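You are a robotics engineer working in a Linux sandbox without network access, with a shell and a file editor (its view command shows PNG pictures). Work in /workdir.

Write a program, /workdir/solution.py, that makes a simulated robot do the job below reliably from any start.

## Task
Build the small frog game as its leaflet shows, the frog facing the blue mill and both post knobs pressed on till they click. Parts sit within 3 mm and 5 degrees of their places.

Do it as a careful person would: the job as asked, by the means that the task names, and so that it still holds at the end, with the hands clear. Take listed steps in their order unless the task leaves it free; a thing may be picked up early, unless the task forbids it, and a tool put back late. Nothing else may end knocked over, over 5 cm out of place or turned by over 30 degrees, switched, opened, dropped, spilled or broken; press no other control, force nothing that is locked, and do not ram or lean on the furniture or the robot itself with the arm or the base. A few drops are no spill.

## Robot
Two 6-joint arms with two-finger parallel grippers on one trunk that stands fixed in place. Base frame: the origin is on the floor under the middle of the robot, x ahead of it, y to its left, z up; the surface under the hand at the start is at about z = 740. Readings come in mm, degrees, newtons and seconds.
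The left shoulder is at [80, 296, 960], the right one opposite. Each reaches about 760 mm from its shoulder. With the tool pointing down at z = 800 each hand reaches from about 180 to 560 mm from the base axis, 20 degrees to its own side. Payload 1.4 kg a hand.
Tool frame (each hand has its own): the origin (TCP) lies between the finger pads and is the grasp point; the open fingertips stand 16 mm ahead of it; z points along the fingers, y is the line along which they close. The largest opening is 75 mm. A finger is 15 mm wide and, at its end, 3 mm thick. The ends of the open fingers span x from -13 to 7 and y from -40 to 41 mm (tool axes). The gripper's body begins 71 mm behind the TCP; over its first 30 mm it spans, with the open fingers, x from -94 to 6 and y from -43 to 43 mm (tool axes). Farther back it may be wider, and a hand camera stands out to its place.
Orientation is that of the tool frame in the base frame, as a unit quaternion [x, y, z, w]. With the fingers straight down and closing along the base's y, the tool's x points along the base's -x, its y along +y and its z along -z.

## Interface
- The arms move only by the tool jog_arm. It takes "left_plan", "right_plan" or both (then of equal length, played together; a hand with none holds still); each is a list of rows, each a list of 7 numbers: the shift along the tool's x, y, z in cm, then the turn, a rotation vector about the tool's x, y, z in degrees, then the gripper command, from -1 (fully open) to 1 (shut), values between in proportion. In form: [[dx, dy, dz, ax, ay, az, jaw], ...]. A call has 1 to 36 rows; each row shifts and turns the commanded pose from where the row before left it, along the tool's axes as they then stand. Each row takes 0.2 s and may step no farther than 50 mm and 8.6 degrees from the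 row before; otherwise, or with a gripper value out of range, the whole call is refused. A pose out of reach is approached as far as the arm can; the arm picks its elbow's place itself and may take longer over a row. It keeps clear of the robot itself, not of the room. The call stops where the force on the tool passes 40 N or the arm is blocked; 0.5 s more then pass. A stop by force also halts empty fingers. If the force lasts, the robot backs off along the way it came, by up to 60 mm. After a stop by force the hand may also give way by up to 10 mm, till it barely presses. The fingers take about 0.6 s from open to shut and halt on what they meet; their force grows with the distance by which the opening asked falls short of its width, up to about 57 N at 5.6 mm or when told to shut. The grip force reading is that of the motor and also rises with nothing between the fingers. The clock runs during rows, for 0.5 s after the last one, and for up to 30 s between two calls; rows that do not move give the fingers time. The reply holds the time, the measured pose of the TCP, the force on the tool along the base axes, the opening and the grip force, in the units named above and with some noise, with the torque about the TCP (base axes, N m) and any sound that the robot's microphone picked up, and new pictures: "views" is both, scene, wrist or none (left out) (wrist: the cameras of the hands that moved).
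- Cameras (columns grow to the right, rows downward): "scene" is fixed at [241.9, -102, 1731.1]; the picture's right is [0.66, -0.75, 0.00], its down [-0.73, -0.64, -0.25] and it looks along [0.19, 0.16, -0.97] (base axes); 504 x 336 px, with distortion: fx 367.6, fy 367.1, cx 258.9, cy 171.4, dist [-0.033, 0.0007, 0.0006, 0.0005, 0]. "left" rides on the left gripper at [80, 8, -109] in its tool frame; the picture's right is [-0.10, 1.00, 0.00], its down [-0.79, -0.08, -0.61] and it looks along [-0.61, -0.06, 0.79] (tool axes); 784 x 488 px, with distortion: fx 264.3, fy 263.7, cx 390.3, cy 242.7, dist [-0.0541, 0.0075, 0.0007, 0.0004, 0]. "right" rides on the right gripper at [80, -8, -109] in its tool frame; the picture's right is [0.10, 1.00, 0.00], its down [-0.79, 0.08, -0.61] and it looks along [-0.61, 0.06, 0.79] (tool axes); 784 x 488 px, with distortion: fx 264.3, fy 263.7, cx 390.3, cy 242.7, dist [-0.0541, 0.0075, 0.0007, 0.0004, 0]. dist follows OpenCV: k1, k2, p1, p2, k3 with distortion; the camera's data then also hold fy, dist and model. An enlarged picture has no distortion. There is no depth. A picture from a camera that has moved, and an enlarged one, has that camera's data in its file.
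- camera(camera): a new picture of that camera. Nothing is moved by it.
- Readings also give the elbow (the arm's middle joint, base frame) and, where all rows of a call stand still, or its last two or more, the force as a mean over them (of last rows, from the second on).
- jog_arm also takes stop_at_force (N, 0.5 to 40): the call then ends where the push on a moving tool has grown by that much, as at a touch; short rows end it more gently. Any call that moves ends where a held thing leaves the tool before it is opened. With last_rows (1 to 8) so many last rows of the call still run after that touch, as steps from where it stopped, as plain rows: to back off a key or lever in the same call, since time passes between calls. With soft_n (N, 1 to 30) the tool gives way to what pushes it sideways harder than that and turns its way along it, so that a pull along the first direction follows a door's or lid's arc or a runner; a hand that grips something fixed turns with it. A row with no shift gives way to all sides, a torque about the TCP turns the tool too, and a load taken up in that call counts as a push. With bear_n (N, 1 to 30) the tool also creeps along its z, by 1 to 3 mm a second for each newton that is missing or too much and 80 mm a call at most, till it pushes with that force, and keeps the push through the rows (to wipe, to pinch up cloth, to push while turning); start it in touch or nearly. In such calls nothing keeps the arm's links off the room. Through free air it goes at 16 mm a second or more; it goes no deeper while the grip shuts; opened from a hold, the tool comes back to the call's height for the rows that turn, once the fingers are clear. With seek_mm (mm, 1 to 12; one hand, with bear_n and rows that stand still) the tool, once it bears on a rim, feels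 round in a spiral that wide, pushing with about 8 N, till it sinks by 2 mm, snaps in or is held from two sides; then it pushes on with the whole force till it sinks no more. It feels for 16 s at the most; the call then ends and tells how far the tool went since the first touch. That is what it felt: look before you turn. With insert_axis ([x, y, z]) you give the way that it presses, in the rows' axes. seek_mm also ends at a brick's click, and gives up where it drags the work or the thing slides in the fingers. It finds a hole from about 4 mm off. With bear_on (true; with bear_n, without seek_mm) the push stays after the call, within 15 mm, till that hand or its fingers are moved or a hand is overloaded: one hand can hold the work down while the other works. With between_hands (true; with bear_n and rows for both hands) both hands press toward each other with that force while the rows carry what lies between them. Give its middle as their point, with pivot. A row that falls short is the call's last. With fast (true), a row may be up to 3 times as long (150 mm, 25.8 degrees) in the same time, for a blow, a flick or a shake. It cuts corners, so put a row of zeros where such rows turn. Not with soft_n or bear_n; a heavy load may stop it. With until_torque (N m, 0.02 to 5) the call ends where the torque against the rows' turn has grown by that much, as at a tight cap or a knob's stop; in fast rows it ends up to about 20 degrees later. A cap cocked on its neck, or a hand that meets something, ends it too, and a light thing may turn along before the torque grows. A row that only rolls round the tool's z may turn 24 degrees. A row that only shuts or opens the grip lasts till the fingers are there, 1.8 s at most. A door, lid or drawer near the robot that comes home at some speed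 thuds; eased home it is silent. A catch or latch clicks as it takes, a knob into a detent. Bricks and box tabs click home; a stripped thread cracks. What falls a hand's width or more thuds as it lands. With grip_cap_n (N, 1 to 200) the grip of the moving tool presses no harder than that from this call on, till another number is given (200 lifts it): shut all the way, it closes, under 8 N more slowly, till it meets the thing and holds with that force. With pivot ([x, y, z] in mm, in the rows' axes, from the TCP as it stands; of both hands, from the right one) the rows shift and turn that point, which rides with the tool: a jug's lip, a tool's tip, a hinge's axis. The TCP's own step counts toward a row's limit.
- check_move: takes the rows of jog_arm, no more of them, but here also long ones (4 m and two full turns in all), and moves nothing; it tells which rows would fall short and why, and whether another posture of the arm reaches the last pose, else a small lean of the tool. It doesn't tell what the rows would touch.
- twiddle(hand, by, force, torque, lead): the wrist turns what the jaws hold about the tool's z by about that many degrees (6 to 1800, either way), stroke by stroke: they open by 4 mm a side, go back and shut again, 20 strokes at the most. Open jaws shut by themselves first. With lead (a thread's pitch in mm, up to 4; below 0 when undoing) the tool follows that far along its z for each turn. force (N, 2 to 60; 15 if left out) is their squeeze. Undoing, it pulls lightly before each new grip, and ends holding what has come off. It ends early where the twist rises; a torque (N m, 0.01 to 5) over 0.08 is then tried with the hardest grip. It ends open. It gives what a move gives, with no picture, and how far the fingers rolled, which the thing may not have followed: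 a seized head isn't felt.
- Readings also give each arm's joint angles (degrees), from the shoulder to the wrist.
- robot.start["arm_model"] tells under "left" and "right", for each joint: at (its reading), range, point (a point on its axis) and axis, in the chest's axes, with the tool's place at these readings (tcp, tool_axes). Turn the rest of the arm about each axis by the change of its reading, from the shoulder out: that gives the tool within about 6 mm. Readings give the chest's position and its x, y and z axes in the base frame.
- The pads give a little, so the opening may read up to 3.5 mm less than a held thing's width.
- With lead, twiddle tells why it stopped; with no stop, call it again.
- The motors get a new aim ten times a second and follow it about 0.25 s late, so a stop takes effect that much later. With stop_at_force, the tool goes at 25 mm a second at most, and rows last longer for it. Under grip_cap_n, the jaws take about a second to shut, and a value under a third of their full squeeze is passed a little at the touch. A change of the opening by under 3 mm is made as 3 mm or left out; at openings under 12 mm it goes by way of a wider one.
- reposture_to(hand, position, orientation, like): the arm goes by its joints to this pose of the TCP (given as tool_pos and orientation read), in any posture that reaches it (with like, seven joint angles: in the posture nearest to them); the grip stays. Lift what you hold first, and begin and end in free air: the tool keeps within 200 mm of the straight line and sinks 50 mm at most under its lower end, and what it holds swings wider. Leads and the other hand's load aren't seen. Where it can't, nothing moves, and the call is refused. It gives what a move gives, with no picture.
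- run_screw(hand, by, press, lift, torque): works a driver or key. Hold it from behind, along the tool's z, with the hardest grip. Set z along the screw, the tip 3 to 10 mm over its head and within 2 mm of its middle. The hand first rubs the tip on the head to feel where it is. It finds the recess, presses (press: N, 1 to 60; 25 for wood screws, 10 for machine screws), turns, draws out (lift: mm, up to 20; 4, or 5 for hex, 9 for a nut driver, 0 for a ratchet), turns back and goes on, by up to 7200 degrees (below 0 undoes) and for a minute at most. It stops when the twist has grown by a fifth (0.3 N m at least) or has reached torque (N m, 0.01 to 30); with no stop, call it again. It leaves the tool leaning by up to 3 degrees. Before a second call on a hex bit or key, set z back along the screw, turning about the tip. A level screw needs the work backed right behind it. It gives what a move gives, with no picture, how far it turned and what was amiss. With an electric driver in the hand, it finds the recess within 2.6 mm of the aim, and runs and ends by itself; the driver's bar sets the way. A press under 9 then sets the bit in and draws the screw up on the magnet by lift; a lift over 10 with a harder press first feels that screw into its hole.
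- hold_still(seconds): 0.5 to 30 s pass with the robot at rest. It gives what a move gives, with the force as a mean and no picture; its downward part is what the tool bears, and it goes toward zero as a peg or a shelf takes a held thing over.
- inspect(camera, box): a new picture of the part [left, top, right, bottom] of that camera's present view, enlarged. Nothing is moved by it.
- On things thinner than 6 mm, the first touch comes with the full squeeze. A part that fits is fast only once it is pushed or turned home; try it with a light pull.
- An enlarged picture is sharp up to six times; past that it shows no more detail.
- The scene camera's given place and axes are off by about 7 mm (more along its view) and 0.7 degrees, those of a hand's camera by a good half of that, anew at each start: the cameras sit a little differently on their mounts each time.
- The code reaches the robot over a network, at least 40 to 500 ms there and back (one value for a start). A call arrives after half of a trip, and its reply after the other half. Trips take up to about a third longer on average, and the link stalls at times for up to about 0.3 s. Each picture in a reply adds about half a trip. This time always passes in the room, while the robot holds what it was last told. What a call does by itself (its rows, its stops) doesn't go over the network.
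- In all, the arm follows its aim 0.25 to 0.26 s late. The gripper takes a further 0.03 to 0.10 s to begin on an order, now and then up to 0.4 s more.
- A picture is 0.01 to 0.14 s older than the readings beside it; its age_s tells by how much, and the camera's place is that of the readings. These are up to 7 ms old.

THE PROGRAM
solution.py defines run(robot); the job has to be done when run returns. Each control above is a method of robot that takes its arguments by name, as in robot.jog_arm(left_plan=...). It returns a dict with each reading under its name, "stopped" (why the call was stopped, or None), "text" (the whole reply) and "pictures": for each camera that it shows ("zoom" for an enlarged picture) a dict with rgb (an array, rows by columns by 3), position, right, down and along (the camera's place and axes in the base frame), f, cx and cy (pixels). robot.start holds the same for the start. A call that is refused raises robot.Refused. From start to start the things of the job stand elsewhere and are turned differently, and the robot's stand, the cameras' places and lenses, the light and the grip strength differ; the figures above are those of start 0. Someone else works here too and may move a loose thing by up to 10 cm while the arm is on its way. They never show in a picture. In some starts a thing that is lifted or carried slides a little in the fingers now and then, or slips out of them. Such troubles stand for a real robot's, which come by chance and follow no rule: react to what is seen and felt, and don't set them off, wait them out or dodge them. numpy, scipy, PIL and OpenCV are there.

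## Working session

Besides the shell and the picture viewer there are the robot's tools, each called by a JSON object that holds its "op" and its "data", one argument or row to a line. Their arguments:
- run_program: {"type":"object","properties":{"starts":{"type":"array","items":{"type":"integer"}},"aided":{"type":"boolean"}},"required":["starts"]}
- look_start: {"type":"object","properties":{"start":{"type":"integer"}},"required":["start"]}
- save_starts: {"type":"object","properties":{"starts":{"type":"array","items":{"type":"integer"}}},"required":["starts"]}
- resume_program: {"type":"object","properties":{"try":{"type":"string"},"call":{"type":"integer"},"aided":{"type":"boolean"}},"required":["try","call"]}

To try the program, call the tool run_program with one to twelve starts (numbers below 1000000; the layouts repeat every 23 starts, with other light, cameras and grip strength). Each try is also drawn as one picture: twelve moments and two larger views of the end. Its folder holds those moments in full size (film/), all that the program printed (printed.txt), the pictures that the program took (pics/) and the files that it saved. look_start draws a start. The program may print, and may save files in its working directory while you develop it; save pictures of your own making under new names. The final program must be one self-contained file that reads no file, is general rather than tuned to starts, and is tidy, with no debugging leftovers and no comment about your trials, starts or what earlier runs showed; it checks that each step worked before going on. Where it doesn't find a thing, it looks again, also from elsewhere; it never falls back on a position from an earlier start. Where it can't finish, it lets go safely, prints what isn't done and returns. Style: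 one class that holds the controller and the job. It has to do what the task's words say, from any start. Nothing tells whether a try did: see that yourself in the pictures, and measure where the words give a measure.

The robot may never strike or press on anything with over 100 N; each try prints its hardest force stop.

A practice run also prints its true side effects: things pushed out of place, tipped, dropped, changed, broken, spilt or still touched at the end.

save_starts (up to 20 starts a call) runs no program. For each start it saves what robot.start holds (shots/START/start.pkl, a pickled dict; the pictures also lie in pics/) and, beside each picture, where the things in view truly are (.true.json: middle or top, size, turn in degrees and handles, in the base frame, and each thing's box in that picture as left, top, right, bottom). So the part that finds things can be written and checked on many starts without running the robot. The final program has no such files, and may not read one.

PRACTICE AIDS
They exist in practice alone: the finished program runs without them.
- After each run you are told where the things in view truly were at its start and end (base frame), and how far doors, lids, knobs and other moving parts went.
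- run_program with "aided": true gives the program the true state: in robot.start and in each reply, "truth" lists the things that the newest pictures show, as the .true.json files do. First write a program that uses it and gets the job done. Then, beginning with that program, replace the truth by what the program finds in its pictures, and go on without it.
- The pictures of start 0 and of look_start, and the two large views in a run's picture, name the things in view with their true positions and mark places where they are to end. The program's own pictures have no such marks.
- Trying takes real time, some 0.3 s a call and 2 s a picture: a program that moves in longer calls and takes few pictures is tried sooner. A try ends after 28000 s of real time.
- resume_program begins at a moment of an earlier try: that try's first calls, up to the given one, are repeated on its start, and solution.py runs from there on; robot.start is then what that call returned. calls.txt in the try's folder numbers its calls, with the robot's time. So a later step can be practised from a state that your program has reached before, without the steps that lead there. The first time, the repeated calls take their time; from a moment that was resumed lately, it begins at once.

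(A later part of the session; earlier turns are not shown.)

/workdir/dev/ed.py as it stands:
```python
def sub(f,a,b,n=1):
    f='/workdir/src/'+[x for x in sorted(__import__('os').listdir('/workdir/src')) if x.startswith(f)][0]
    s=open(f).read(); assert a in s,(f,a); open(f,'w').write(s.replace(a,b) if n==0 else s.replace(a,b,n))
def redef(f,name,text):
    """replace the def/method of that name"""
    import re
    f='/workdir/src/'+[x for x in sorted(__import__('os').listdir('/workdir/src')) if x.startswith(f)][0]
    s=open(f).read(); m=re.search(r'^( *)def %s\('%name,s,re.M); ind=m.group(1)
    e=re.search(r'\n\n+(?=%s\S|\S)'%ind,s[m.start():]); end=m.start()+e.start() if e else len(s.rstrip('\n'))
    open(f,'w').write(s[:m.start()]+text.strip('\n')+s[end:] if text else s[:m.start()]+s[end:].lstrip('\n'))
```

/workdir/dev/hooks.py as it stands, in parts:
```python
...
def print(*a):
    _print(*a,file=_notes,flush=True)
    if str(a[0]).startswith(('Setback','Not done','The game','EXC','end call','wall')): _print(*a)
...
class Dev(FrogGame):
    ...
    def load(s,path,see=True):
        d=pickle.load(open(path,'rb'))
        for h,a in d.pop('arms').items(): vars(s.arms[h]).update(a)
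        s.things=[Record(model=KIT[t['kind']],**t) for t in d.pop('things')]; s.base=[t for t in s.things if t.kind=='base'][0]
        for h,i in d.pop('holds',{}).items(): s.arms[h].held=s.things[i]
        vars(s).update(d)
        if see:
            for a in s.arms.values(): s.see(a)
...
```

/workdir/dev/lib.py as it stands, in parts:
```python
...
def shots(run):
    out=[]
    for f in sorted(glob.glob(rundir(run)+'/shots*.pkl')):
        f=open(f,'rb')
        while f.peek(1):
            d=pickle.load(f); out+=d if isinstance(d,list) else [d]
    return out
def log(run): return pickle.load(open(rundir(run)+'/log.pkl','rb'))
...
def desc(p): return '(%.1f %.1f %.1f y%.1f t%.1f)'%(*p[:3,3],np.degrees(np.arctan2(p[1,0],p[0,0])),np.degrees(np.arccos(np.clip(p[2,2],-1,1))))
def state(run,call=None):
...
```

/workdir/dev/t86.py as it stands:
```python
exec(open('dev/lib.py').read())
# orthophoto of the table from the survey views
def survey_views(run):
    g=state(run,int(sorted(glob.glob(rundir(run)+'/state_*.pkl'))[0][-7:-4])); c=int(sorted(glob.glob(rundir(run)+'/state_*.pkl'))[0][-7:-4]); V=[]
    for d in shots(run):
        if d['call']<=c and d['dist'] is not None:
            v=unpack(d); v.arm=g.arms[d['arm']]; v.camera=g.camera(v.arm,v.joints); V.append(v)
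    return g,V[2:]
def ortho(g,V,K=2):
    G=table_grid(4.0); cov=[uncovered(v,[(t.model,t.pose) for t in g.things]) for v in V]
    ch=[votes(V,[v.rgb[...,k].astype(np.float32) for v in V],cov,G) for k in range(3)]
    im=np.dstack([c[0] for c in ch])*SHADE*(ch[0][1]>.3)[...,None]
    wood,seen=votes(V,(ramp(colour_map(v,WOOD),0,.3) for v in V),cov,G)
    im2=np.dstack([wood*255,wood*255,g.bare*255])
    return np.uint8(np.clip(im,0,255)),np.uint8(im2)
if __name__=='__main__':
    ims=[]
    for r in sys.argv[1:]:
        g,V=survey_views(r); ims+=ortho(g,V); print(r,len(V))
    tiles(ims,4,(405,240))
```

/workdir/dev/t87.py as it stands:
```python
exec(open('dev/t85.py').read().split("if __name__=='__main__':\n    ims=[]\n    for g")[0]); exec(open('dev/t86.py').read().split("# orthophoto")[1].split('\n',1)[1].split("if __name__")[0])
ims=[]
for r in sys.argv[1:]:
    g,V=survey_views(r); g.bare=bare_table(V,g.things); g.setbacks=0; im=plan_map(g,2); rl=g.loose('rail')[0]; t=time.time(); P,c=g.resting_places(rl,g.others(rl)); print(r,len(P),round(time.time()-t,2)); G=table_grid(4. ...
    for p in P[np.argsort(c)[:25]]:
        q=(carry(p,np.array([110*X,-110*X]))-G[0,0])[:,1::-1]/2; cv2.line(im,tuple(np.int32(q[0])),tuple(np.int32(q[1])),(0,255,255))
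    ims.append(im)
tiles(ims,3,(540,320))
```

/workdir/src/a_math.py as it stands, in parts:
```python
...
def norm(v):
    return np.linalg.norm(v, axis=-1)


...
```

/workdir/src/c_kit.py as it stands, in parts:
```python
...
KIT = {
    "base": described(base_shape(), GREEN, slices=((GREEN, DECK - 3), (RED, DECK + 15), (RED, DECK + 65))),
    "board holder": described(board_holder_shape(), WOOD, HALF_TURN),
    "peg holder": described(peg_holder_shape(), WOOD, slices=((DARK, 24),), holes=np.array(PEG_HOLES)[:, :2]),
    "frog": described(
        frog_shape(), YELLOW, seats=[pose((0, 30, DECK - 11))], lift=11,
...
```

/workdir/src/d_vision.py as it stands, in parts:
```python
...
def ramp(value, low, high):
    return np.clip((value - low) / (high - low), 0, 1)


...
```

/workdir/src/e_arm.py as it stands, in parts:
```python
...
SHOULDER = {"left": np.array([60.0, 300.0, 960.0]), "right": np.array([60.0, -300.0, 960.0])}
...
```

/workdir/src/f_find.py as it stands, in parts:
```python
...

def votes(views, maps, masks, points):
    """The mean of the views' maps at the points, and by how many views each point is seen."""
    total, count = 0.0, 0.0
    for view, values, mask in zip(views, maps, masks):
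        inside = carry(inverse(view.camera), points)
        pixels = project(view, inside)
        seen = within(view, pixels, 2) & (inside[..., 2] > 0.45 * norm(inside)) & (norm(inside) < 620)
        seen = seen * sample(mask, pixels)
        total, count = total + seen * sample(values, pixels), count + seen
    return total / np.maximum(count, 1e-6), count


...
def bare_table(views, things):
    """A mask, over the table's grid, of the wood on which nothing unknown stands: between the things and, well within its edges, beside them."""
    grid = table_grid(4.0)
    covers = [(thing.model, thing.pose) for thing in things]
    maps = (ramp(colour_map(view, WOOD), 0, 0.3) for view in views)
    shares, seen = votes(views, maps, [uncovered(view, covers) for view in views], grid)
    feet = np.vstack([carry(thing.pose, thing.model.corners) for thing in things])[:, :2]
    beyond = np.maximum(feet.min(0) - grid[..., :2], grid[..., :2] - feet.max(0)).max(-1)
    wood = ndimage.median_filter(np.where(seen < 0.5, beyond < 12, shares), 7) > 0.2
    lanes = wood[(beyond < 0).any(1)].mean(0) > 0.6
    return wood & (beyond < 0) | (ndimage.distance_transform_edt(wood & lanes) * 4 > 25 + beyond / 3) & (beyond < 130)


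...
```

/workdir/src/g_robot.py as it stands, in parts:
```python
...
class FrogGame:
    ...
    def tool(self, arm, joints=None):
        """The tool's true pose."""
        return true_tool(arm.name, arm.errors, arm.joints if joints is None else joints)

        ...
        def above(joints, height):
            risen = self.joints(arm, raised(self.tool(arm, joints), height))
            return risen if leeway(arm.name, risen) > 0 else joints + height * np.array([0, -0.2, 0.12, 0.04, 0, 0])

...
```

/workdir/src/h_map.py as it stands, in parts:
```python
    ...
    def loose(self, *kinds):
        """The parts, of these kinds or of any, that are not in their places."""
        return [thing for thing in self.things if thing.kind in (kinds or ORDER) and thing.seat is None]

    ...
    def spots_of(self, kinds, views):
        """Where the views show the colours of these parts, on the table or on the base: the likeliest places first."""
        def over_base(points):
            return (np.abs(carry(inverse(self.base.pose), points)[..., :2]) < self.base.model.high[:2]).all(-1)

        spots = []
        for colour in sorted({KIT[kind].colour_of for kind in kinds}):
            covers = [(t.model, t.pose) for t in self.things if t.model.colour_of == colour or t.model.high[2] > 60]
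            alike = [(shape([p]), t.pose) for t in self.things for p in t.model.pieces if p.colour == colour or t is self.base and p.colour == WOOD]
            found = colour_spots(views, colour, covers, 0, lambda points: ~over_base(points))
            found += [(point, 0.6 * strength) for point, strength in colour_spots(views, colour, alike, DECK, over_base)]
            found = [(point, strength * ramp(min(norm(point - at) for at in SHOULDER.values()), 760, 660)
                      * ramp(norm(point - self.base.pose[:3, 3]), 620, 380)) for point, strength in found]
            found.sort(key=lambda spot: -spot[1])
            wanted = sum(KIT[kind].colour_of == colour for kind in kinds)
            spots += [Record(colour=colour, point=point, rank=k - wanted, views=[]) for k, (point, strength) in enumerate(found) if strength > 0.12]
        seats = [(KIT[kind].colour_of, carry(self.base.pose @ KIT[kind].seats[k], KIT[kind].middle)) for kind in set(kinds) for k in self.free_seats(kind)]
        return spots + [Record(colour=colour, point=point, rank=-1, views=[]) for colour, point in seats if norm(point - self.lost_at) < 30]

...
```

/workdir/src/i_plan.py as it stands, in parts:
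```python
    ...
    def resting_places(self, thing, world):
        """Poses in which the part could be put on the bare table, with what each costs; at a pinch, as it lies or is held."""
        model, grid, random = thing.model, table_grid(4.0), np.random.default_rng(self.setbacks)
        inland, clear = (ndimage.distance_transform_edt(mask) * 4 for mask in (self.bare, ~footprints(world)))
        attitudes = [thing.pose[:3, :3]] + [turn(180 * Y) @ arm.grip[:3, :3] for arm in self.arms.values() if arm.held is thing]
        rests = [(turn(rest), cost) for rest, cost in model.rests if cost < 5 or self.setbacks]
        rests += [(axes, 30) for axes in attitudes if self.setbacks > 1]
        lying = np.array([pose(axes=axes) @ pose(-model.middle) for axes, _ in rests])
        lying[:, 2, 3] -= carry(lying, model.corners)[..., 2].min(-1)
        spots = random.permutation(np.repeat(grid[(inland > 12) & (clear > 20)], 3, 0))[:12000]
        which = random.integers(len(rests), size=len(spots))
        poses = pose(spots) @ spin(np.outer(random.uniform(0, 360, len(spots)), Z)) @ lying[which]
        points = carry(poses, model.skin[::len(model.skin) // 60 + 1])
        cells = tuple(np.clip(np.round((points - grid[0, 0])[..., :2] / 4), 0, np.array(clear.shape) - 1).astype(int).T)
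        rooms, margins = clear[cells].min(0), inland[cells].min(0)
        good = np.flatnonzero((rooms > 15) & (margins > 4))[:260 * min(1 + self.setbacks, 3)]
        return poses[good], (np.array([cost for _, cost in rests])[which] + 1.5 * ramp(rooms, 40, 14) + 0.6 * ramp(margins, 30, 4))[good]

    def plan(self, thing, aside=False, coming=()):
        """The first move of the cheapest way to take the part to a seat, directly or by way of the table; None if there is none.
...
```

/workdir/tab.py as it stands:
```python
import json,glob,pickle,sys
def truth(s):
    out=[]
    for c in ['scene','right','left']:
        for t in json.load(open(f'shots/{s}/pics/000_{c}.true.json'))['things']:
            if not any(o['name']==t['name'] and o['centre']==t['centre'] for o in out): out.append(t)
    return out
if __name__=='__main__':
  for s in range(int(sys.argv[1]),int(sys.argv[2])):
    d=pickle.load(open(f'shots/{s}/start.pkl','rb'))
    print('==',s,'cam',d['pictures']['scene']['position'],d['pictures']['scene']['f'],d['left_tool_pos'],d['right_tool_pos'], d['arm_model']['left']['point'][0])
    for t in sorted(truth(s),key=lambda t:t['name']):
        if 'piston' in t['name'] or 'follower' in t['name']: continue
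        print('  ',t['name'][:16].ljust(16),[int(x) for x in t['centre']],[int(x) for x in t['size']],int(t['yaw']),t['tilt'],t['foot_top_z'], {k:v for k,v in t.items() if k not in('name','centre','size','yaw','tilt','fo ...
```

View /workdir/pics/b.png

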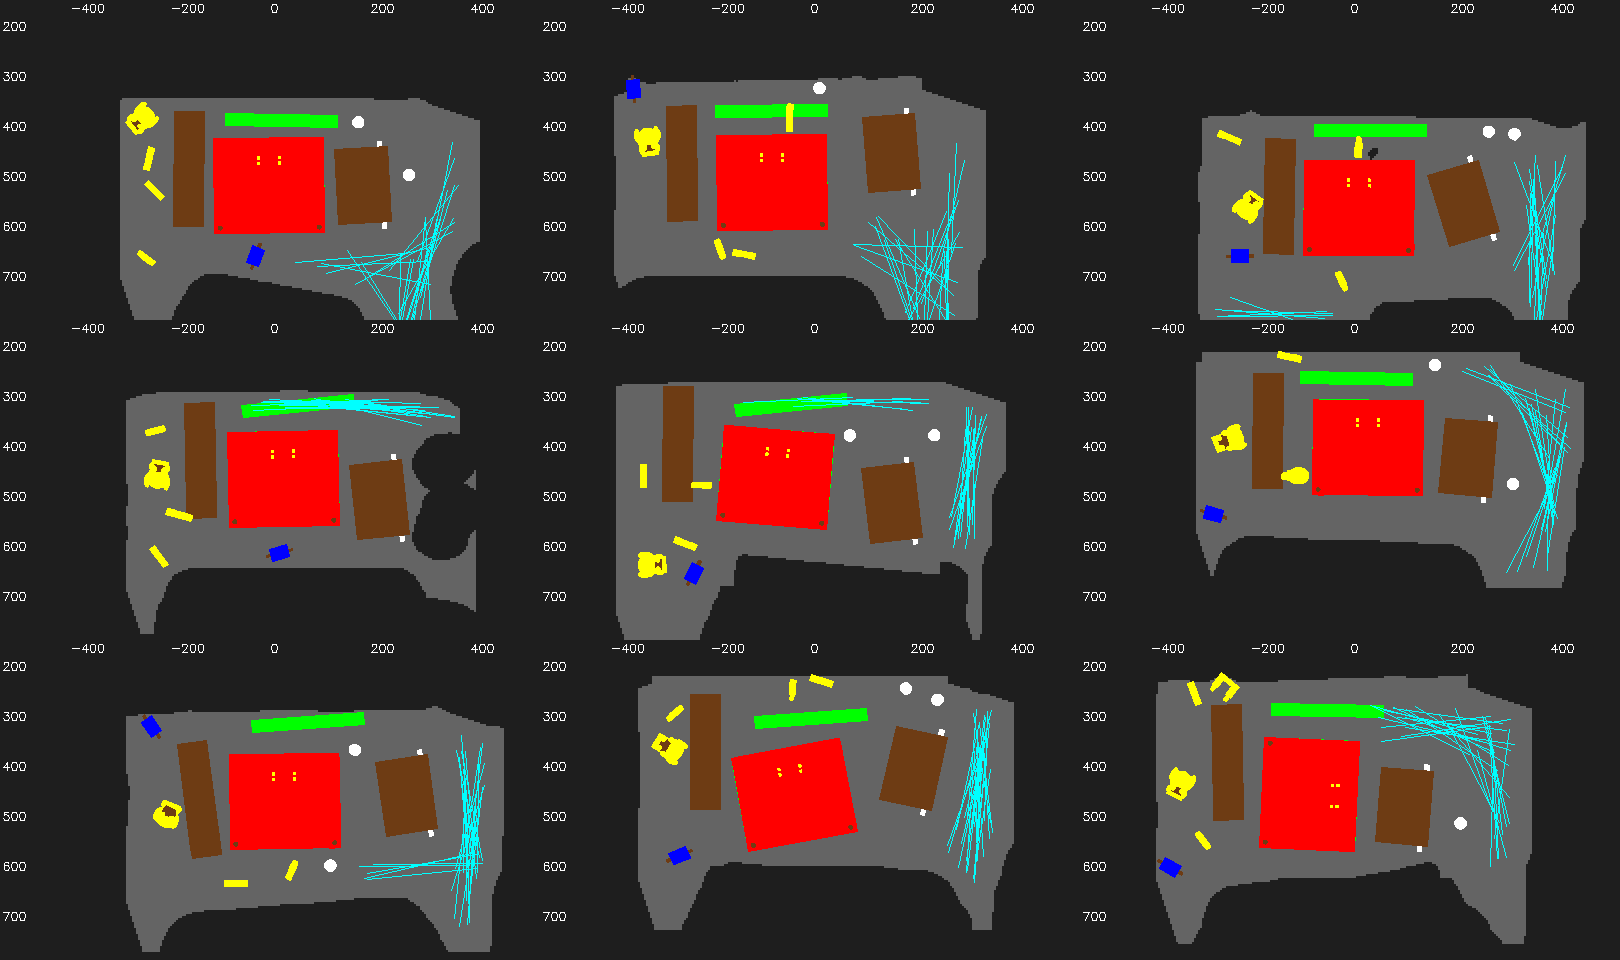

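```bash
cd /workdir && export OMP_NUM_THREADS=1; cat > /tmp/e.py <<'E'
exec(open('/workdir/dev/ed.py').read())
sub('f','''    lanes = wood[(beyond < 0).any(1)].mean(0) > 0.6
    return wood & (beyond < 0) | (ndimage.distance_transform_edt(wood & lanes) * 4 > 25 + beyond / 3) & (beyond < 130)''','''    inland = ndimage.distance_transform_edt(wood & (wood[(beyond < 0).any(1)].mean(0) > 0.6)) * 4
    return wood & (beyond < 0) | (inland > 25 + beyond / 3) & (beyond < 130) & (grid[..., 0] < feet[:, 0].max())''')
E
python3 /tmp/e.py; python3 - <<'E'
import json,glob
names={}
for s in range(23):
    for f in glob.glob(f'/workdir/shots/{s}/pics/*.true.json'):
        d=json.load(open(f))
        for t in (d if isinstance(d,list) else d.get('things',d)):
            names.setdefault(t['name'],{})[s]=t
print({k:len(v) for k,v in names.items()})
for k in names:
    if 'leaf' in k or 'stand' in k or 'card' in k:
        for s,t in list(names[k].items())[:23]: print(s,{a:b for a,b in t.items() if a!='box'})
E
sed -n '/PICK sun/,$p' runs/043_start156/notes.txt | head -70
```

```text
{'small frog game base': 23, 'brass frog': 23, 'blue mill': 23, 'yellow bridge': 23, 'sloping side board': 23, 'lettered back board': 23, 'top rail': 23, 'yellow sun': 23, 'post knob': 23, 'board holder': 16, 'peg holder': 22, 'piston wing nut': 10, 'brass follower': 9, 'piston spacer': 8, 'frog game leaflet': 2}
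2 {'name': 'frog game leaflet', 'centre': [710.0, -3.0, 873.0], 'size': [420.0, 193.0, 265.0], 'yaw': -93.0, 'tilt': 0, 'foot_top_z': [740.0, 1005.0]}
21 {'name': 'frog game leaflet', 'centre': [700.0, 19.0, 873.0], 'size': [420.0, 193.0, 265.0], 'yaw': -97.0, 'tilt': 0, 'foot_top_z': [740.0, 1005.0]}
== call 760 t=1580 cpu=438 PICK sun right w52 d9 sq0 c15.1 tilt 66 from (702 -17 740 y-155 t0) to (436 304 740 y-175 t0)
confirm sun 0.55 0.56 359 [-1.  -0.7 -1.8 -0.4 -0.4  0.6]
confirm sun 0.55 0.53 718 [ 0.  -0.3 -0.4 -0.2  0.  -0. ]
confirm sun 0.52 0.53 1079 [-0.6  1.4  0.  -0.2 -0.  -0.4]
gripped sun 52.0 38.5 1.1
  in hand 0.51 376 [-0.1  1.6  0.8 -0.4 -2.6 -2.4] 1
  -- put, call 775
  in hand 0.53 382 [-0.4 -0.2  0.6  0.1  0.8 -0.9] 1
down 0.5 -0.8 [-2.8, 0.3, 1.4]
Setback: the sun has slipped out of the fingers
   (call 783)
  -- search, call 785
spot sun 0.92 [ 691. -167.  747.]
Setback: the sun cannot be got at as it seems to lie
   (call 797)
  -- search, call 797
spot sun 0.94 [ 691. -168.  747.]
Setback: no hand can get at the sun
   (call 809)
Setback: no hand can get at the sun
   (call 809)
Setback: the sun cannot be got at as it seems to lie
   (call 809)
  -- search, call 809
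spot sun 0.86 [ 690. -167.  748.]
Setback: no hand can get at the sun
   (call 821)
Setback: no hand can get at the sun
   (call 821)
Setback: the sun cannot be got at as it seems to lie
   (call 821)
  -- search, call 821
spot sun 0.94 [ 690. -168.  747.]
Setback: no hand can get at the sun
   (call 835)
Setback: no hand can get at the sun
   (call 835)
Setback: the sun cannot be got at as it seems to lie
   (call 835)
  -- search, call 835
spot sun 0.93 [ 690. -168.  748.]
Setback: no hand can get at the sun
   (call 847)
Not done: sun
end call 848 t=1870 cpu=549
wall 2539 mem 526
```

```bash
cd /workdir && export OMP_NUM_THREADS=1; cat > dev/t88.py <<'E'
exec(open('dev/t87.py').read().split("ims=[]\nfor r")[0])
r='043_start156'; g0,V=survey_views(r); bare=bare_table(V,g0.things)
for c in (760,775):
    g=state(r,c); g.bare=bare; s=g.loose('sun')[0]; print(desc(g.base.pose),g.pulled)
    for sb in (0,1,2):
        g.setbacks=sb; t=time.time(); m=g.plan(s); T=(m.start@m.grip.pose) if c==760 else g.tool(m.arm)
        print(c,sb,m.arm.name,m.grip.width,m.grip.square,round(m.cost,1),desc(m.goal),'tilt',np.degrees(np.arccos(-T[2,2])).round(),round(time.time()-t,1))
g=state(r,760); s=g.loose('sun')[0]; why(g,s,5)
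g=state(r,797); g.things.append(Record(kind='sun',model=KIT['sun'],seat=None,pose=[p for k,p in shots(r)[-1]['things'] if k=='sun'][0])) if not g.loose('sun') and any(k=='sun' for k,p in shots(r)[-1]['things']) else 0
print([t.kind for t in g.loose()])
E
python3 dev/t88.py; grep -n "==\|Setback" runs/043_start156/notes.txt | head -40; sed -n 100,245p src/c_kit.py
```

```text
(466.4 15.2 740.0 y-92.7 t0.0) 89.48379646967015
760 0 right 46.0 False 14.4 (480.0 -252.0 740.0 y-163.5 t0.0) tilt 68.0 10.5
760 1 right 46.0 False 15.0 (564.0 -236.0 740.0 y113.5 t0.0) tilt 53.0 3.0
760 2 right 46.0 False 15.1 (444.0 -228.0 740.0 y-135.4 t0.0) tilt 45.0 4.8
(466.4 15.2 740.0 y-92.7 t0.0) 89.48379646967015
775 0 right 40.5 True 9.1 (568.0 -236.0 740.0 y169.3 t0.0) tilt 65.0 1.3
775 1 right 40.5 True 9.0 (512.0 -264.0 740.0 y-163.2 t0.0) tilt 65.0 2.0
775 2 right 40.5 True 10.1 (584.0 -244.0 740.0 y-171.8 t0.0) tilt 65.0 3.3
--- sun (702.4 -16.6 766.5 y24.7 t0.2)
right w40 d12 [ 19.  80.  19.  32. -37. -93.] [ 2.5  2.2 10.6] room 8.0 []
right w40 d4 [ 20.  84.  13.  34. -37. -93.] [0.9 0.7 8.4] room 2.9 []
right w40 d4 [20. 80. 21. 27. -4. 89.] [ 3.2  3.2 14.5] room -0.3 [('base', 1.2), ('rail', 1.5), ('knob', -0.3)]
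right w40 d9 [ 18.  84.  12.  32. -14.  87.] [ 0.7  0.7 11. ] room 8.0 []
right w40 d9 [ 19.  83.  14.  34. -37. -93.] [1.  0.6 9.7] room 5.9 []
[]
10:== call 69 t=203 cpu=116 PICK frog right w38 d9 sq1 c2.8 tilt 40 from (557 -205 740 y-124 t0) to 0
13:Setback: the frog is not where it was
17:== call 88 t=280 cpu=140 PICK frog right w55 d4 sq1 c22.0 tilt 21 from (465 -272 771 y51 t109) to (586 -232 743 y-140 t36)
31:== call 118 t=344 cpu=157 PICK frog right w55 d4 sq1 c14.0 tilt 38 from (485 -204 771 y-85 t110) to (531 -245 743 y-122 t36)
44:== call 147 t=398 cpu=170 PICK frog right w55 d9 sq1 c11.2 tilt 6 from (476 -240 743 y-143 t36) to (508 -215 740 y-124 t0)
57:== call 177 t=452 cpu=183 PICK frog right w38 d9 sq1 c2.5 tilt 40 from (518 -220 740 y-111 t0) to 0
73:== call 214 t=516 cpu=198 PICK mill right w2 d9 sq1 c1.8 tilt 45 from (652 -220 740 y91 t0) to 0
88:== call 250 t=577 cpu=210 PICK bridge right w12 d4 sq1 c0.1 tilt 18 from (416 -240 741 y-113 t2) to 0
101:== call 278 t=628 cpu=225 PICK bridge left w12 d9 sq1 c13.2 tilt 16 from (414 18 763 y-143 t88) to (451 280 763 y-121 t90)
106:Setback: the bridge was not between the fingers as it should be
110:== call 306 t=707 cpu=262 PICK bridge right w46 d12 sq1 c24.0 tilt 45 from (414 36 746 y88 t91) to (540 -244 780 y-18 t180)
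123:== call 332 t=770 cpu=278 PICK bridge right w46 d12 sq1 c11.6 tilt 34 from (428 -210 746 y26 t90) to (428 216 740 y115 t0)
136:== call 361 t=829 cpu=292 PICK bridge left w12 d4 sq1 c0.6 tilt 16 from (421 207 740 y131 t0) to 1
149:== call 392 t=884 cpu=307 PICK rail right w24 d12 sq1 c12.5 tilt 0 from (401 42 740 y90 t0) to (524 -236 740 y-2 t0)
161:== PULL call 418 (90,)
245:== call 546 t=1152 cpu=354 PICK side board left w8 d4 sq1 c0.3 tilt 16 from (558 191 749 y17 t0) to 1
261:== call 576 t=1212 cpu=368 PICK side board left w8 d12 sq1 c4.1 tilt 40 from (547 227 749 y17 t0) to 0
277:== call 610 t=1279 cpu=381 PICK back board left w8 d9 sq1 c8.6 tilt 64 from (536 264 750 y-163 t0) to 0
295:== call 644 t=1355 cpu=396 PICK rail right w24 d12 sq1 c6.9 tilt 48 from (518 -232 740 y174 t0) to 0
315:== call 681 t=1437 cpu=410 PICK knob left w22 d9 sq1 c0.9 tilt 24 from (404 277 740 y27 t0) to 1
338:== call 719 t=1509 cpu=422 PICK knob left w22 d9 sq1 c3.3 tilt 48 from (409 329 740 y-164 t0) to 0
362:== call 760 t=1580 cpu=438 PICK sun right w52 d9 sq0 c15.1 tilt 66 from (702 -17 740 y-155 t0) to (436 304 740 y-175 t0)
371:Setback: the sun has slipped out of the fingers
375:Setback: the sun cannot be got at as it seems to lie
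379:Setback: no hand can get at the sun
381:Setback: no hand can get at the sun
383:Setback: the sun cannot be got at as it seems to lie
387:Setback: no hand can get at the sun
389:Setback: no hand can get at the sun
391:Setback: the sun cannot be got at as it seems to lie
395:Setback: no hand can get at the sun
397:Setback: no hand can get at the sun
399:Setback: the sun cannot be got at as it seems to lie
403:Setback: no hand can get at the sun


# slices: level cuts, each (colour, z), by which it is searched for.
# seats: the part's poses on the base. plays: turns that it may have there. lift: how far above its seat it first meets the base.
# pinches: where it may be gripped, each (middle, closing axis, width, what that grip costs). touchy: more, which have to be square.
# rests: turns from upright in which it may be put on the table, each with a cost.
UPRIGHT = 0 * Z
KIT = {
    "base": described(base_shape(), GREEN, slices=((GREEN, DECK - 3), (RED, DECK + 15), (RED, DECK + 65))),
    "board holder": described(board_holder_shape(), WOOD, HALF_TURN),
    "peg holder": described(peg_holder_shape(), WOOD, slices=((DARK, 24),), holes=np.array(PEG_HOLES)[:, :2]),
    "frog": described(
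        frog_shape(), YELLOW, seats=[pose((0, 30, DECK - 11))], lift=11,
        rests=[(UPRIGHT, 1), (31 * X, 2), (-157 * X, 2)] + [((6, s * 36, 0), 1.5) for s in (1, -1)] + [(s * 111 * Y, 2) for s in (1, -1)],
        pinches=[((0, -15, 37), X, 38.5, 0), ((0, -4, 38), X, 38.5, 0.4), ((0, 8, 20), X, 51.2, 1), ((0, -5.2, 23), Y, 55, 2),
                 ((0, 0, 21.2), Z, 42.5, 2)]),
    "mill": described(
        mill_shape(), BLUE, [half @ pose(12.7 * Z) @ spin(a * X) @ pose(-12.7 * Z) for half in HALF_TURN for a in (0, 90, 180, 270)],
        seats=[pose((0, -50, DECK + 22.5 - 12.7))], plays=(0 * X, 45 * X), lift=9, rests=[(UPRIGHT, 0)],
        pinches=[((0, 0, 12.7), X, 54, 0), ((0, 8.5, 21.2), turn(45 * X) @ Z, 2, 0.8)], touchy=[((0, 0, 24), Y, 25.4, 0.8)]),
    "bridge": described(
        bridge_shape(), YELLOW, HALF_TURN, seats=[pose((x, -50, DECK - 11.4)) for x in (58, -58)], lift=11.4,
        rests=[(UPRIGHT, 2.5), (90 * X, 0), (180 * X, 0.7), (90 * Y, 1.5)], twins=(180 * X, 90 * Y, -90 * Y),
        pinches=[((0, 0, 35), Y, 12, 0), ((16, 0, 30), Y, 12, 0.3), ((0, 0, 30), X, 46, 0.2), ((0, 3, 30), X, 46, 0.5),
                 ((17, 0, 19), X, 12, 0.8), ((0, 0, 35.7), Z, 8.5, 0.8), ((17, 0, 20), Z, 40, 2)]),
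    "side board": described(
        board_shape([(-72, 30), (42, 70), (72, 70)], RED, 0.2), RED,
        seats=[pose((x, 0, DECK), turn(90 * Z)) for x in (99, -99)], lift=30, rests=[(UPRIGHT, 1)], glancing=9,
        pinches=[((x, 0, min(45 + 0.35 * x, 58)), Y, 8, abs(x - 10) / 60) for x in (-45, -25, -5, 15, 35, 55)]),
    "back board": described(
        board_shape([(-87, 89), (87, 89)], CREAM, 0.5), CREAM, HALF_TURN,
        seats=[pose((0, 84, DECK))], lift=90, rests=[(UPRIGHT, 1.5)],
        pinches=[((x, 0, 78), Y, 8, abs(x) / 60) for x in (0, 25, 45, 60, 72)]),
    "rail": described(
        rail_shape(), GREEN, HALF_TURN, slices=((GREEN, 10),), seats=[pose((0, 84, RAIL))], lift=23, rests=[(UPRIGHT, 0)],
        pinches=[((x, 0, 8), Y, 24, abs(x) / 45) for x in (0, 25, 50, 75)]),
    "knob": described(
        knob_shape(), CREAM, [spin(a * Z) for a in range(0, 360, 20)], seats=[pose((x, 84, RAIL + 13)) for x in (99, -99)], lift=10,
        rests=[(UPRIGHT, 0), (90 * X, 9)], pinches=[((0, 0, 14), X, 22.3, 0)]),
    "sun": described(
        sun_shape(), YELLOW, HALF_TURN, seats=[pose((0, 84, RAIL + 13 - 11.4))], lift=11.4,
        rests=[(UPRIGHT, 2), (92 * X, 0.3)], twins=[a * Y for a in range(30, 360, 30)], hub=(0, 0, 32.9),
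        pinches=[((0, 0, 37), Y, 10.2, 0), ((0, 0, 6), X, 10, 1.5), ((0, 0, 26.4), Z, 52.9, 2)]
        + [((0, 0, 32.9), turn(a * Y) @ X, 40, 0.3 + abs(a) / 50) for a in range(0, 46, 15)]),
}
BOARDS = described(together([(KIT[kind], slot) for kind, slot in SLOTS]), RED, slices=((RED, 36), (RED, 60), (CREAM, 92)))
ORDER = ("frog", "mill", "bridge", "bridge", "side board", "side board", "back board", "rail", "knob", "knob", "sun")


@functools.lru_cache(None)
def assembly(seated):
    """The base with these parts on it, each (kind, number of its seat)."""
    return together([(KIT["base"], np.eye(4))] + [(KIT[kind], KIT[kind].seats[k]) for kind, k in seated])


# ---------------------------------------------------------------- the gripper, in the tool's frame

WIDEST = 75.1
SPARE = (15, 12, 9)             # mm by which the fingers open beyond a part's width; in a tight seat, less
PADS = pose((0, 0, 10))         # where the fingertips press
EYE = np.array([80, 0, -109])   # about where the camera sits
BACK = pose((0, 0, -28))        # from a grip to where the hand starts its approach
FINGER = ((15.5, (-5, 5.5), (0, 2.3)), (-12, (-26, 6.5), (0, 7)), (-52, (-70, 6.5), (4, 23.5)), (-68, (-94, 6.5), (5, 24)))


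def fingers(gap, sections=FINGER):
    return [piece for s in (-1, 1) for piece in loft([(z, xs, s * (gap / 2 + np.array(ys))) for z, xs, ys in sections], DARK)]


@functools.lru_cache(None)
def gripper(gap):
    """What the gripper hides from its camera."""
    return shape(fingers(gap) + [block((-100, 14), (-62, 62), (-66, -170), DARK)])


@functools.lru_cache(None)
def hand_balls(gap):
    """Points on the fingers and balls round the rest of the hand, as rows of x, y, z and radius."""
    near, far = skin_of(fingers(gap, FINGER[:2]), 4.5), skin_of(fingers(gap, FINGER[1:]), 9)
    body = [(x, y, -85, 18) for x in np.linspace(-80, -8, 5) for y in np.linspace(-30, 30, 4)]
    body += [(-44, 0, z, 36) for z in (-115, -140)] + [(-44, 0, -175, 50)]
    body += [(x, 0, -122, 12) for x in (0, 20, 40, 60)] + [(84, y, -113, 15) for y in (-7, 7)]
    return np.vstack([np.c_[near, np.zeros(len(near))], np.c_[far, np.ones(len(far))], body])


def hand_at(tools, gap, load=None):
    """The balls of the hand, and the points of its load, at these tool poses."""
    balls = hand_balls(round(gap))
    if load is not None:
        balls = np.vstack([balls, np.c_[load, np.zeros(len(load))]])
    points = carry(tools, balls[:, :3])
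    return np.concatenate([points, np.broadcast_to(balls[:, 3:], points.shape[:-1] + (1,))], -1)


def opening_for(width, spare=SPARE[0]):
    return min(width + spare, WIDEST)


def hand_clears(model, tools, gap):
    """The room between the hand and the model at each tool pose, given in the model's frame."""
    balls = hand_at(tools, gap)
    return (distance_to(model, balls[..., :3]) - balls[..., 3]).min(-1)


def joined(*tables):
    """Tables of equal columns, one after the other."""
    return Record(**{key: np.concatenate([vars(table)[key] for table in tables]) for key in vars(tables[0])})


def rows_of(table, which):
    return Record(**{key: column[which] for key, column in vars(table).items()})


@functools.lru_cache(None)
def grips_of(kind, askew=False):
    """The grips of a part: tool poses in its frame, of those that look the same one each, with widths and costs.

    Grips that are askew do not meet the part's faces squarely; they serve to fetch it from a tight place.
    """
    model, tables = KIT[kind], []
    twists = [(a, 0, b) for a in (-26, -13, 0, 13, 26) for b in (-36, -24, -12, 0, 12, 24, 36) if a or b] if askew else [0 * Z]
    for middle, axis, width, cost in model.pinches + ([] if askew else model.touchy):
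        poses, costs = [], []
        for angle, flip, (depth, more) in itertools.product(range(0, 360, 8), (1, -1), ((12.5, 0.9), (9, 0.3), (4, 0))):
            along = turn(angle * axis) @ unit(np.cross(axis, np.cross(axis, Y if axis is Z else Z)))
            tool = pose(middle - depth * along, np.c_[np.cross(flip * axis, along), flip * axis, along])
            if not poses or np.abs((model.same @ tool)[:, None] - poses).max((2, 3)).min() > 0.01:
                if hand_clears(model, tool, width + 3) > 0.3:
                    poses.append(tool)
                    costs.append((cost + more, depth))
        costs, depths = np.transpose(costs)
        for twist in twists:
            about = pose(depths[:, None] * Z)
            tools = poses @ about @ spin(twist) @ inverse(about)
            wide = min(width + norm(twist) // 12 * 6, WIDEST - 9)
            good = np.minimum(hand_clears(model, tools, opening_for(wide)), hand_clears(model, tools @ BACK, opening_for(wide))) > 3
            alike = {key: np.array([value] * len(tools)) for key, value in dict(width=wide, square=not askew, middle=middle, axis=axis).items()}
            tables.append(rows_of(Record(pose=tools, depth=depths, cost=costs + norm(twist) / 12, **alike), good))
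    return joined(*tables)


def squared(at, grip):
    """How a part, at that pose in the tool's frame, lies once the fingers have shut on it with that grip."""
    axis, middle = at[:3, :3] @ grip.axis, carry(at, grip.middle)
    swing = unit(np.cross(axis, np.sign(axis[1]) * Y)) * np.degrees(np.arccos(min(abs(axis[1]), 1)))
    return pose(middle * (1, 0, 1)) @ spin(swing) @ pose(-middle) @ at
```

```bash
cd /workdir && export OMP_NUM_THREADS=1; cat > /tmp/e.py <<'E'
exec(open('/workdir/dev/ed.py').read())
sub('i','''        spots = random.permutation(np.repeat(grid[(inland > 12) & (clear > 20)], 3, 0))[:12000]
''','''        spots = random.permutation(np.repeat(grid[(inland > 12) & (clear > 20) & (reach_to(grid) < 600)], 3, 0))[:12000]
''')
sub('i','''        return poses[good], (np.array([cost for _, cost in rests])[which] + 1.5 * ramp(rooms, 40, 14) + 0.6 * ramp(margins, 30, 4))[good]''',
'''        risks = 1.5 * ramp(rooms, 40, 14) + ramp(margins, 35, 4) + 3 * ramp(reach_to(spots), 480, 600)
        return poses[good], (np.array([cost for _, cost in rests])[which] + risks)[good]''')
sub('h','''ramp(min(norm(point - at) for at in SHOULDER.values()), 760, 660)
                      * ramp(''','''ramp(reach_to(point), 725, 620) * ramp(''')
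sub('h','''620, 380)) for point, strength in found]''','''620, 380))
                     for point, strength in found]''')
sub('f','''def votes(''','''def reach_to(points):
    """How far the points lie from the nearer shoulder, seen from above."""
    return np.min([norm((points - at)[..., :2]) for at in SHOULDER.values()], 0)


def votes(''')
E
python3 /tmp/e.py; cat dev/t21.py; python3 dev/t88.py | head -8; python3 - <<'E'
exec(open('/workdir/dev/lib.py').read())
st,L=log('043_start156')
for i in range(774,784):
    n,k,o,aim=L[i]
    if 'right_tool_pos' in o: print(i+1,n,o['right_tool_pos'],o['right_finger_gap'],o['stopped'],o.get('heard'))
E
```

```text
exec(open('dev/lib.py').read())
from tab import truth
NAMES={'small frog game base':'base','brass frog':'frog','blue mill':'mill','yellow bridge':'bridge','sloping side board':'side board','lettered back board':'back board','top rail':'rail','yellow sun':'sun','post knob':'knob','board holder':'board holder','peg holder':'peg holder'}
class R:
    def __init__(s,st): s.start=pickle.load(open(f'shots/{st}/start.pkl','rb'))
def world(st):
    g=FrogGame(R(st))
    for t in truth(st):
        k=NAMES.get(t['name'])
        if not k: continue
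        m=KIT[k]; ax=turn(t['yaw']*Z)
        if (t['tilt'] or 0)>80: ax=ax@(turn(90*Y) if k=='bridge' and t['centre'][2]>755 else turn((-90 if st%23==16 else 90)*X))
        at=pose(t['centre'],ax)@pose(-m.middle); th=g.add(k,settled(m,at) if t['centre'][2]<785 else at)
        if k=='base': g.base=th; th.pose=levelled(at)
    G=table_grid(4.); feet=np.vstack([carry(t.pose,t.model.corners) for t in g.things]); g.bare=((G[...,:2]>feet[:,:2].min(0))&(G[...,:2]<feet[:,:2].max(0))).all(-1)&(G[...,0]<g.base.pose[0,3]+150)
    return g
def show(g,m):
    T=(m.goal if m.seat is None else g.base.pose@m.goal)@m.grip.pose
    return '%s%s w%d c%.1f t%d/%d%s'%(m.thing.kind[:4],m.arm.name[0].upper(),m.grip.width,m.cost,np.degrees(np.arccos(-0.99999*(m.start@m.grip.pose)[2,2])),np.degrees(np.arccos(-0.99999*T[2,2])),'' if m.seat is not None else ' >(%d,%d,%d)'%(*m.goal[:2,3],np.degrees(np.arccos(np.clip(m.goal[2,2],-1,1)))))
if __name__=='__main__':
  for st in map(int,sys.argv[1:]):
    g=world(st); out=[]; t0=time.time()
    def fetch(things,aside=False,coming=()):
        ms=[m for m in (g.plan(t,aside,coming) for t in things) if m]
        if not ms: raise Trouble('no plan '+things[0].kind)
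        m=min(ms,key=lambda m:m.cost); out.append('aside '*aside+show(g,m)); m.thing.pose,m.thing.seat=(m.goal if m.seat is None else g.base.pose@m.goal),m.seat
    def pull(n): g.stroke_for(pose(-n*X)@g.base.pose); out.append('PULL %d'%n); g.move_base(pose(-n*X)@g.base.pose); g.pulled+=n
    g.fetch,g.pull_base=fetch,pull
    for _ in range(40):
        if not g.to_do(): break
        try: g.step()
        except Trouble as e:
            if g.setbacks<2: g.setbacks+=1; out.append("Fail "+str(e)); continue
            g.setbacks=0
            out.append('FAIL '+str(e)); kind=g.to_do()[0]; th=g.loose(kind)[0]; th.seat=g.free_seats(kind)[0]; th.pose=g.base.pose@th.model.seats[th.seat]
    print(st,'%.0fs'%(time.time()-t0),len(out),' | '.join(o for o in out if '>' in o or o[0] in 'PF' or float(o.split(' c')[1].split()[0])>3.5),flush=True)
(466.4 15.2 740.0 y-92.7 t0.0) 89.48379646967015
760 0 right 46.0 False 14.6 (480.0 -236.0 740.0 y-121.7 t0.0) tilt 45.0 10.7
760 1 right 46.0 False 14.6 (424.0 296.0 740.0 y-143.1 t0.0) tilt 53.0 3.4
760 2 right 46.0 False 15.1 (504.0 -240.0 740.0 y-141.3 t0.0) tilt 45.0 5.4
(466.4 15.2 740.0 y-92.7 t0.0) 89.48379646967015
775 0 right 40.5 True 9.5 (448.0 -260.0 740.0 y103.6 t0.0) tilt 65.0 1.7
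775 1 right 40.5 True 9.0 (524.0 -248.0 740.0 y-158.9 t0.0) tilt 65.0 2.8
775 2 right 40.5 True 9.1 (428.0 332.0 740.0 y-141.6 t0.0) tilt 65.0 4.4
776 jog_arm [604.3, -238.1, 885.9] 38.2 None None
778 jog_arm [621.4, -238.5, 822.9] 38.0 None None
780 jog_arm [619.6, -237.6, 804.8] 37.7 None None
781 jog_arm [619.6, -237.8, 799.9] 37.7 None None
782 jog_arm [619.9, -238.5, 797.4] 37.4 None None
783 jog_arm [620.7, -238.5, 797.3] 5.2 stopped in row 1 (right hand): the held thing left the tool; the commanded pose is now the measured one None
784 reposture_to [620.9, -238.0, 798.0] 0.0 None None
```

```bash
cd /workdir && export OMP_NUM_THREADS=1; sed -i 's/g.bare=((G\[...,:2\]>feet\[:,:2\].min(0))&(G\[...,:2\]<feet\[:,:2\].max(0)))/g.bare=((G[...,:2]>feet[:,:2].min(0))\&(G[...,:2]<feet[:,:2].max(0)+(0,110)))/' dev/t21.py; (python3 dev/t21.py 14 20 18 11 0 2 3 7 8 10 12 13 15 16 17 21 22 > /tmp/t21.txt 2>&1 &) ; grep -v "^  wiggle\|^pull\|^  press" runs/043_start151/notes.txt | cut -c1-260 | sed -n 1,75p; grep -n "==\|Setback" runs/043_start151/notes.txt | tail -22
```

```text
survey 20 17 57 [0, 0, 0, 0, 0, 0, 0, 0, 0, 0, 0, 0, 0, 0, 0, 0, 0] 142.4
spot sun 1.1 [ 361. -229.  766.]
spot mill 0.93 [606.  19. 752.]
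spot bridge 0.9 [ 613. -221.  759.]
spot bridge 0.86 [ 530. -181.  763.]
spot frog 0.65 [ 450. -223.  764.]
spot knob 0.39 [430. 320. 750.]
spot knob 0.35 [517. 334. 751.]
spot knob 0.07 [331. 142. 752.]
spot knob 0.03 [575. -48. 765.]
spot knob 0.03 [695.  62. 748.]
spot knob 0.03 [541. 323. 752.]
spot knob 0.02 [272.  44. 745.]
stock base(458 27 818 y-89 t0) side board(503 181 784 y6 t0) side board(500 219 784 y6 t0) back board(496 257 794 y6 t0) board holder(500 219 754 y6 t0) rail(312 56 746 y96 t0) peg holder(421 -139 752 y-89 t0) sun(361 -229 766 y105 t0) mill(606 19 753 y-74 t0)
  -- search, call 87
spot knob 0.06 [345. -50. 750.]
spot knob 0.04 [636.  51. 751.]
spot knob 0.06 [435. 291. 751.]
spot knob 0.02 [568. 307. 758.]
spot knob 0.37 [516. 334. 751.]
spot knob 0.02 [581. 114. 852.]
spot knob 0.03 [337. 128. 751.]
spot knob 0.02 [590. 467. 754.]
Setback: not found: knob, knob
   (call 164)
  -- search, call 164
spot knob 0.04 [520.   0. 972.]
spot knob 0.02 [635. -80. 753.]
spot knob 0.06 [536.  95. 907.]
spot knob 0.03 [548. 296. 753.]
spot knob 0.07 [541. 127. 917.]
spot knob 0.05 [435. 288. 749.]
spot knob 0.45 [515. 334. 751.]
spot knob 0.08 [334. 130. 754.]
spot knob 0.06 [581.  99. 754.]
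Setback: not found: knob
   (call 241)
  -- search, call 241
slotted back board 0.24 97 [  -0.6   -9.8   -0.1    0.3   -0.4 -180. ]
spot back board 0.03 [ 606. -340.  783.]
spot back board 0.04 [439. 299. 786.]
spot back board 0.07 [461. 252. 786.]
spot knob 0.03 [ 425. -325.  753.]
slotted back board 0.68 280 [ 0.2 -0.2 -0.4  0.1 -0.2 -0. ]
spot knob 0.33 [516. 333. 749.]
spot knob 0.08 [436. 288. 750.]
spot knob 0.21 [431. 322. 749.]
spot knob 0.03 [276. 145. 756.]
spot knob 0.04 [698.  55. 751.]
spot knob 0.04 [329. 117. 753.]
spot knob 0.01 [496. 305. 754.]
Setback: not found: knob, knob
   (call 319)
  -- search, call 319
spot knob 0.02 [410. 294. 756.]
spot knob 0.02 [431. 334. 745.]
spot knob 0.02 [586. 117. 951.]
spot knob 0.02 [583. -28. 753.]
spot knob 0.12 [426. 322. 745.]
spot knob 0.04 [577. 114. 745.]
spot knob 0.17 [514. 333. 748.]
spot knob 0.04 [611.  91. 749.]
spot knob 0.01 [567. 320. 754.]
Setback: not found: knob, knob
   (call 392)
  -- search, call 392
spot knob 0.04 [590. -24. 751.]
spot knob 0.03 [ 668. -191.  747.]
spot knob 0.04 [339.  76. 744.]
spot knob 0.04 [ 615. -124.  756.]
spot knob 0.05 [344.  37. 753.]
spot knob 0.03 [332. 114. 751.]
spot knob 0.26 [431. 318. 747.]
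spot knob 0.05 [575. 123. 757.]
spot knob 0.14 [515. 329. 755.]
24:Setback: not found: knob, knob
36:Setback: not found: knob
52:Setback: not found: knob, knob
64:Setback: not found: knob, knob
80:Setback: not found: knob, knob
89:== call 536 t=1317 cpu=523 PICK frog right w38 d4 sq1 c1.8 tilt 32 from (455 -224 740 y-99 t0) to 0
105:== call 572 t=1377 cpu=540 PICK mill right w54 d9 sq1 c9.0 tilt 36 from (606 19 766 y106 t180) to 0
108:Setback: the mill is not where it was
112:== call 594 t=1441 cpu=567 PICK mill right w2 d12 sq1 c10.5 tilt 50 from (619 -50 740 y105 t0) to 0
123:== call 628 t=1507 cpu=578 PICK bridge right w12 d4 sq1 c0.0 tilt 9 from (531 -175 746 y74 t17) to 0
136:== call 656 t=1548 cpu=590 PICK bridge right w12 d4 sq1 c0.8 tilt 24 from (613 -221 740 y-143 t0) to 1
149:== call 685 t=1590 cpu=603 PICK side board left w8 d9 sq1 c0.4 tilt 8 from (500 219 749 y6 t0) to 1
165:== call 714 t=1639 cpu=617 PICK side board left w8 d4 sq1 c1.3 tilt 24 from (503 181 749 y6 t0) to 0
181:== call 749 t=1696 cpu=630 PICK back board left w8 d4 sq1 c3.6 tilt 56 from (496 256 750 y-174 t0) to 0
200:== call 787 t=1769 cpu=644 PICK rail left w24 d12 sq1 c5.6 tilt 24 from (312 56 740 y96 t0) to 0
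212:== call 812 t=1818 cpu=654 PICK knob left w22 d9 sq1 c0.6 tilt 23 from (430 319 740 y163 t1) to 1
224:Setback: the base is not in sight
307:Setback: the knob does not go into its place
311:Setback: the base has been moved
322:== call 948 t=2012 cpu=694 PICK knob left w22 d9 sq1 c0.9 tilt 24 from (517 334 740 y180 t0) to 1
341:== call 985 t=2067 cpu=704 PICK knob right w22 d9 sq1 c2.4 tilt 32 from (352 232 740 y-27 t0) to 0
357:== call 1022 t=2126 cpu=718 PICK sun left w40 d12 sq1 c2.3 tilt 34 from (362 -229 740 y105 t0) to 0
```

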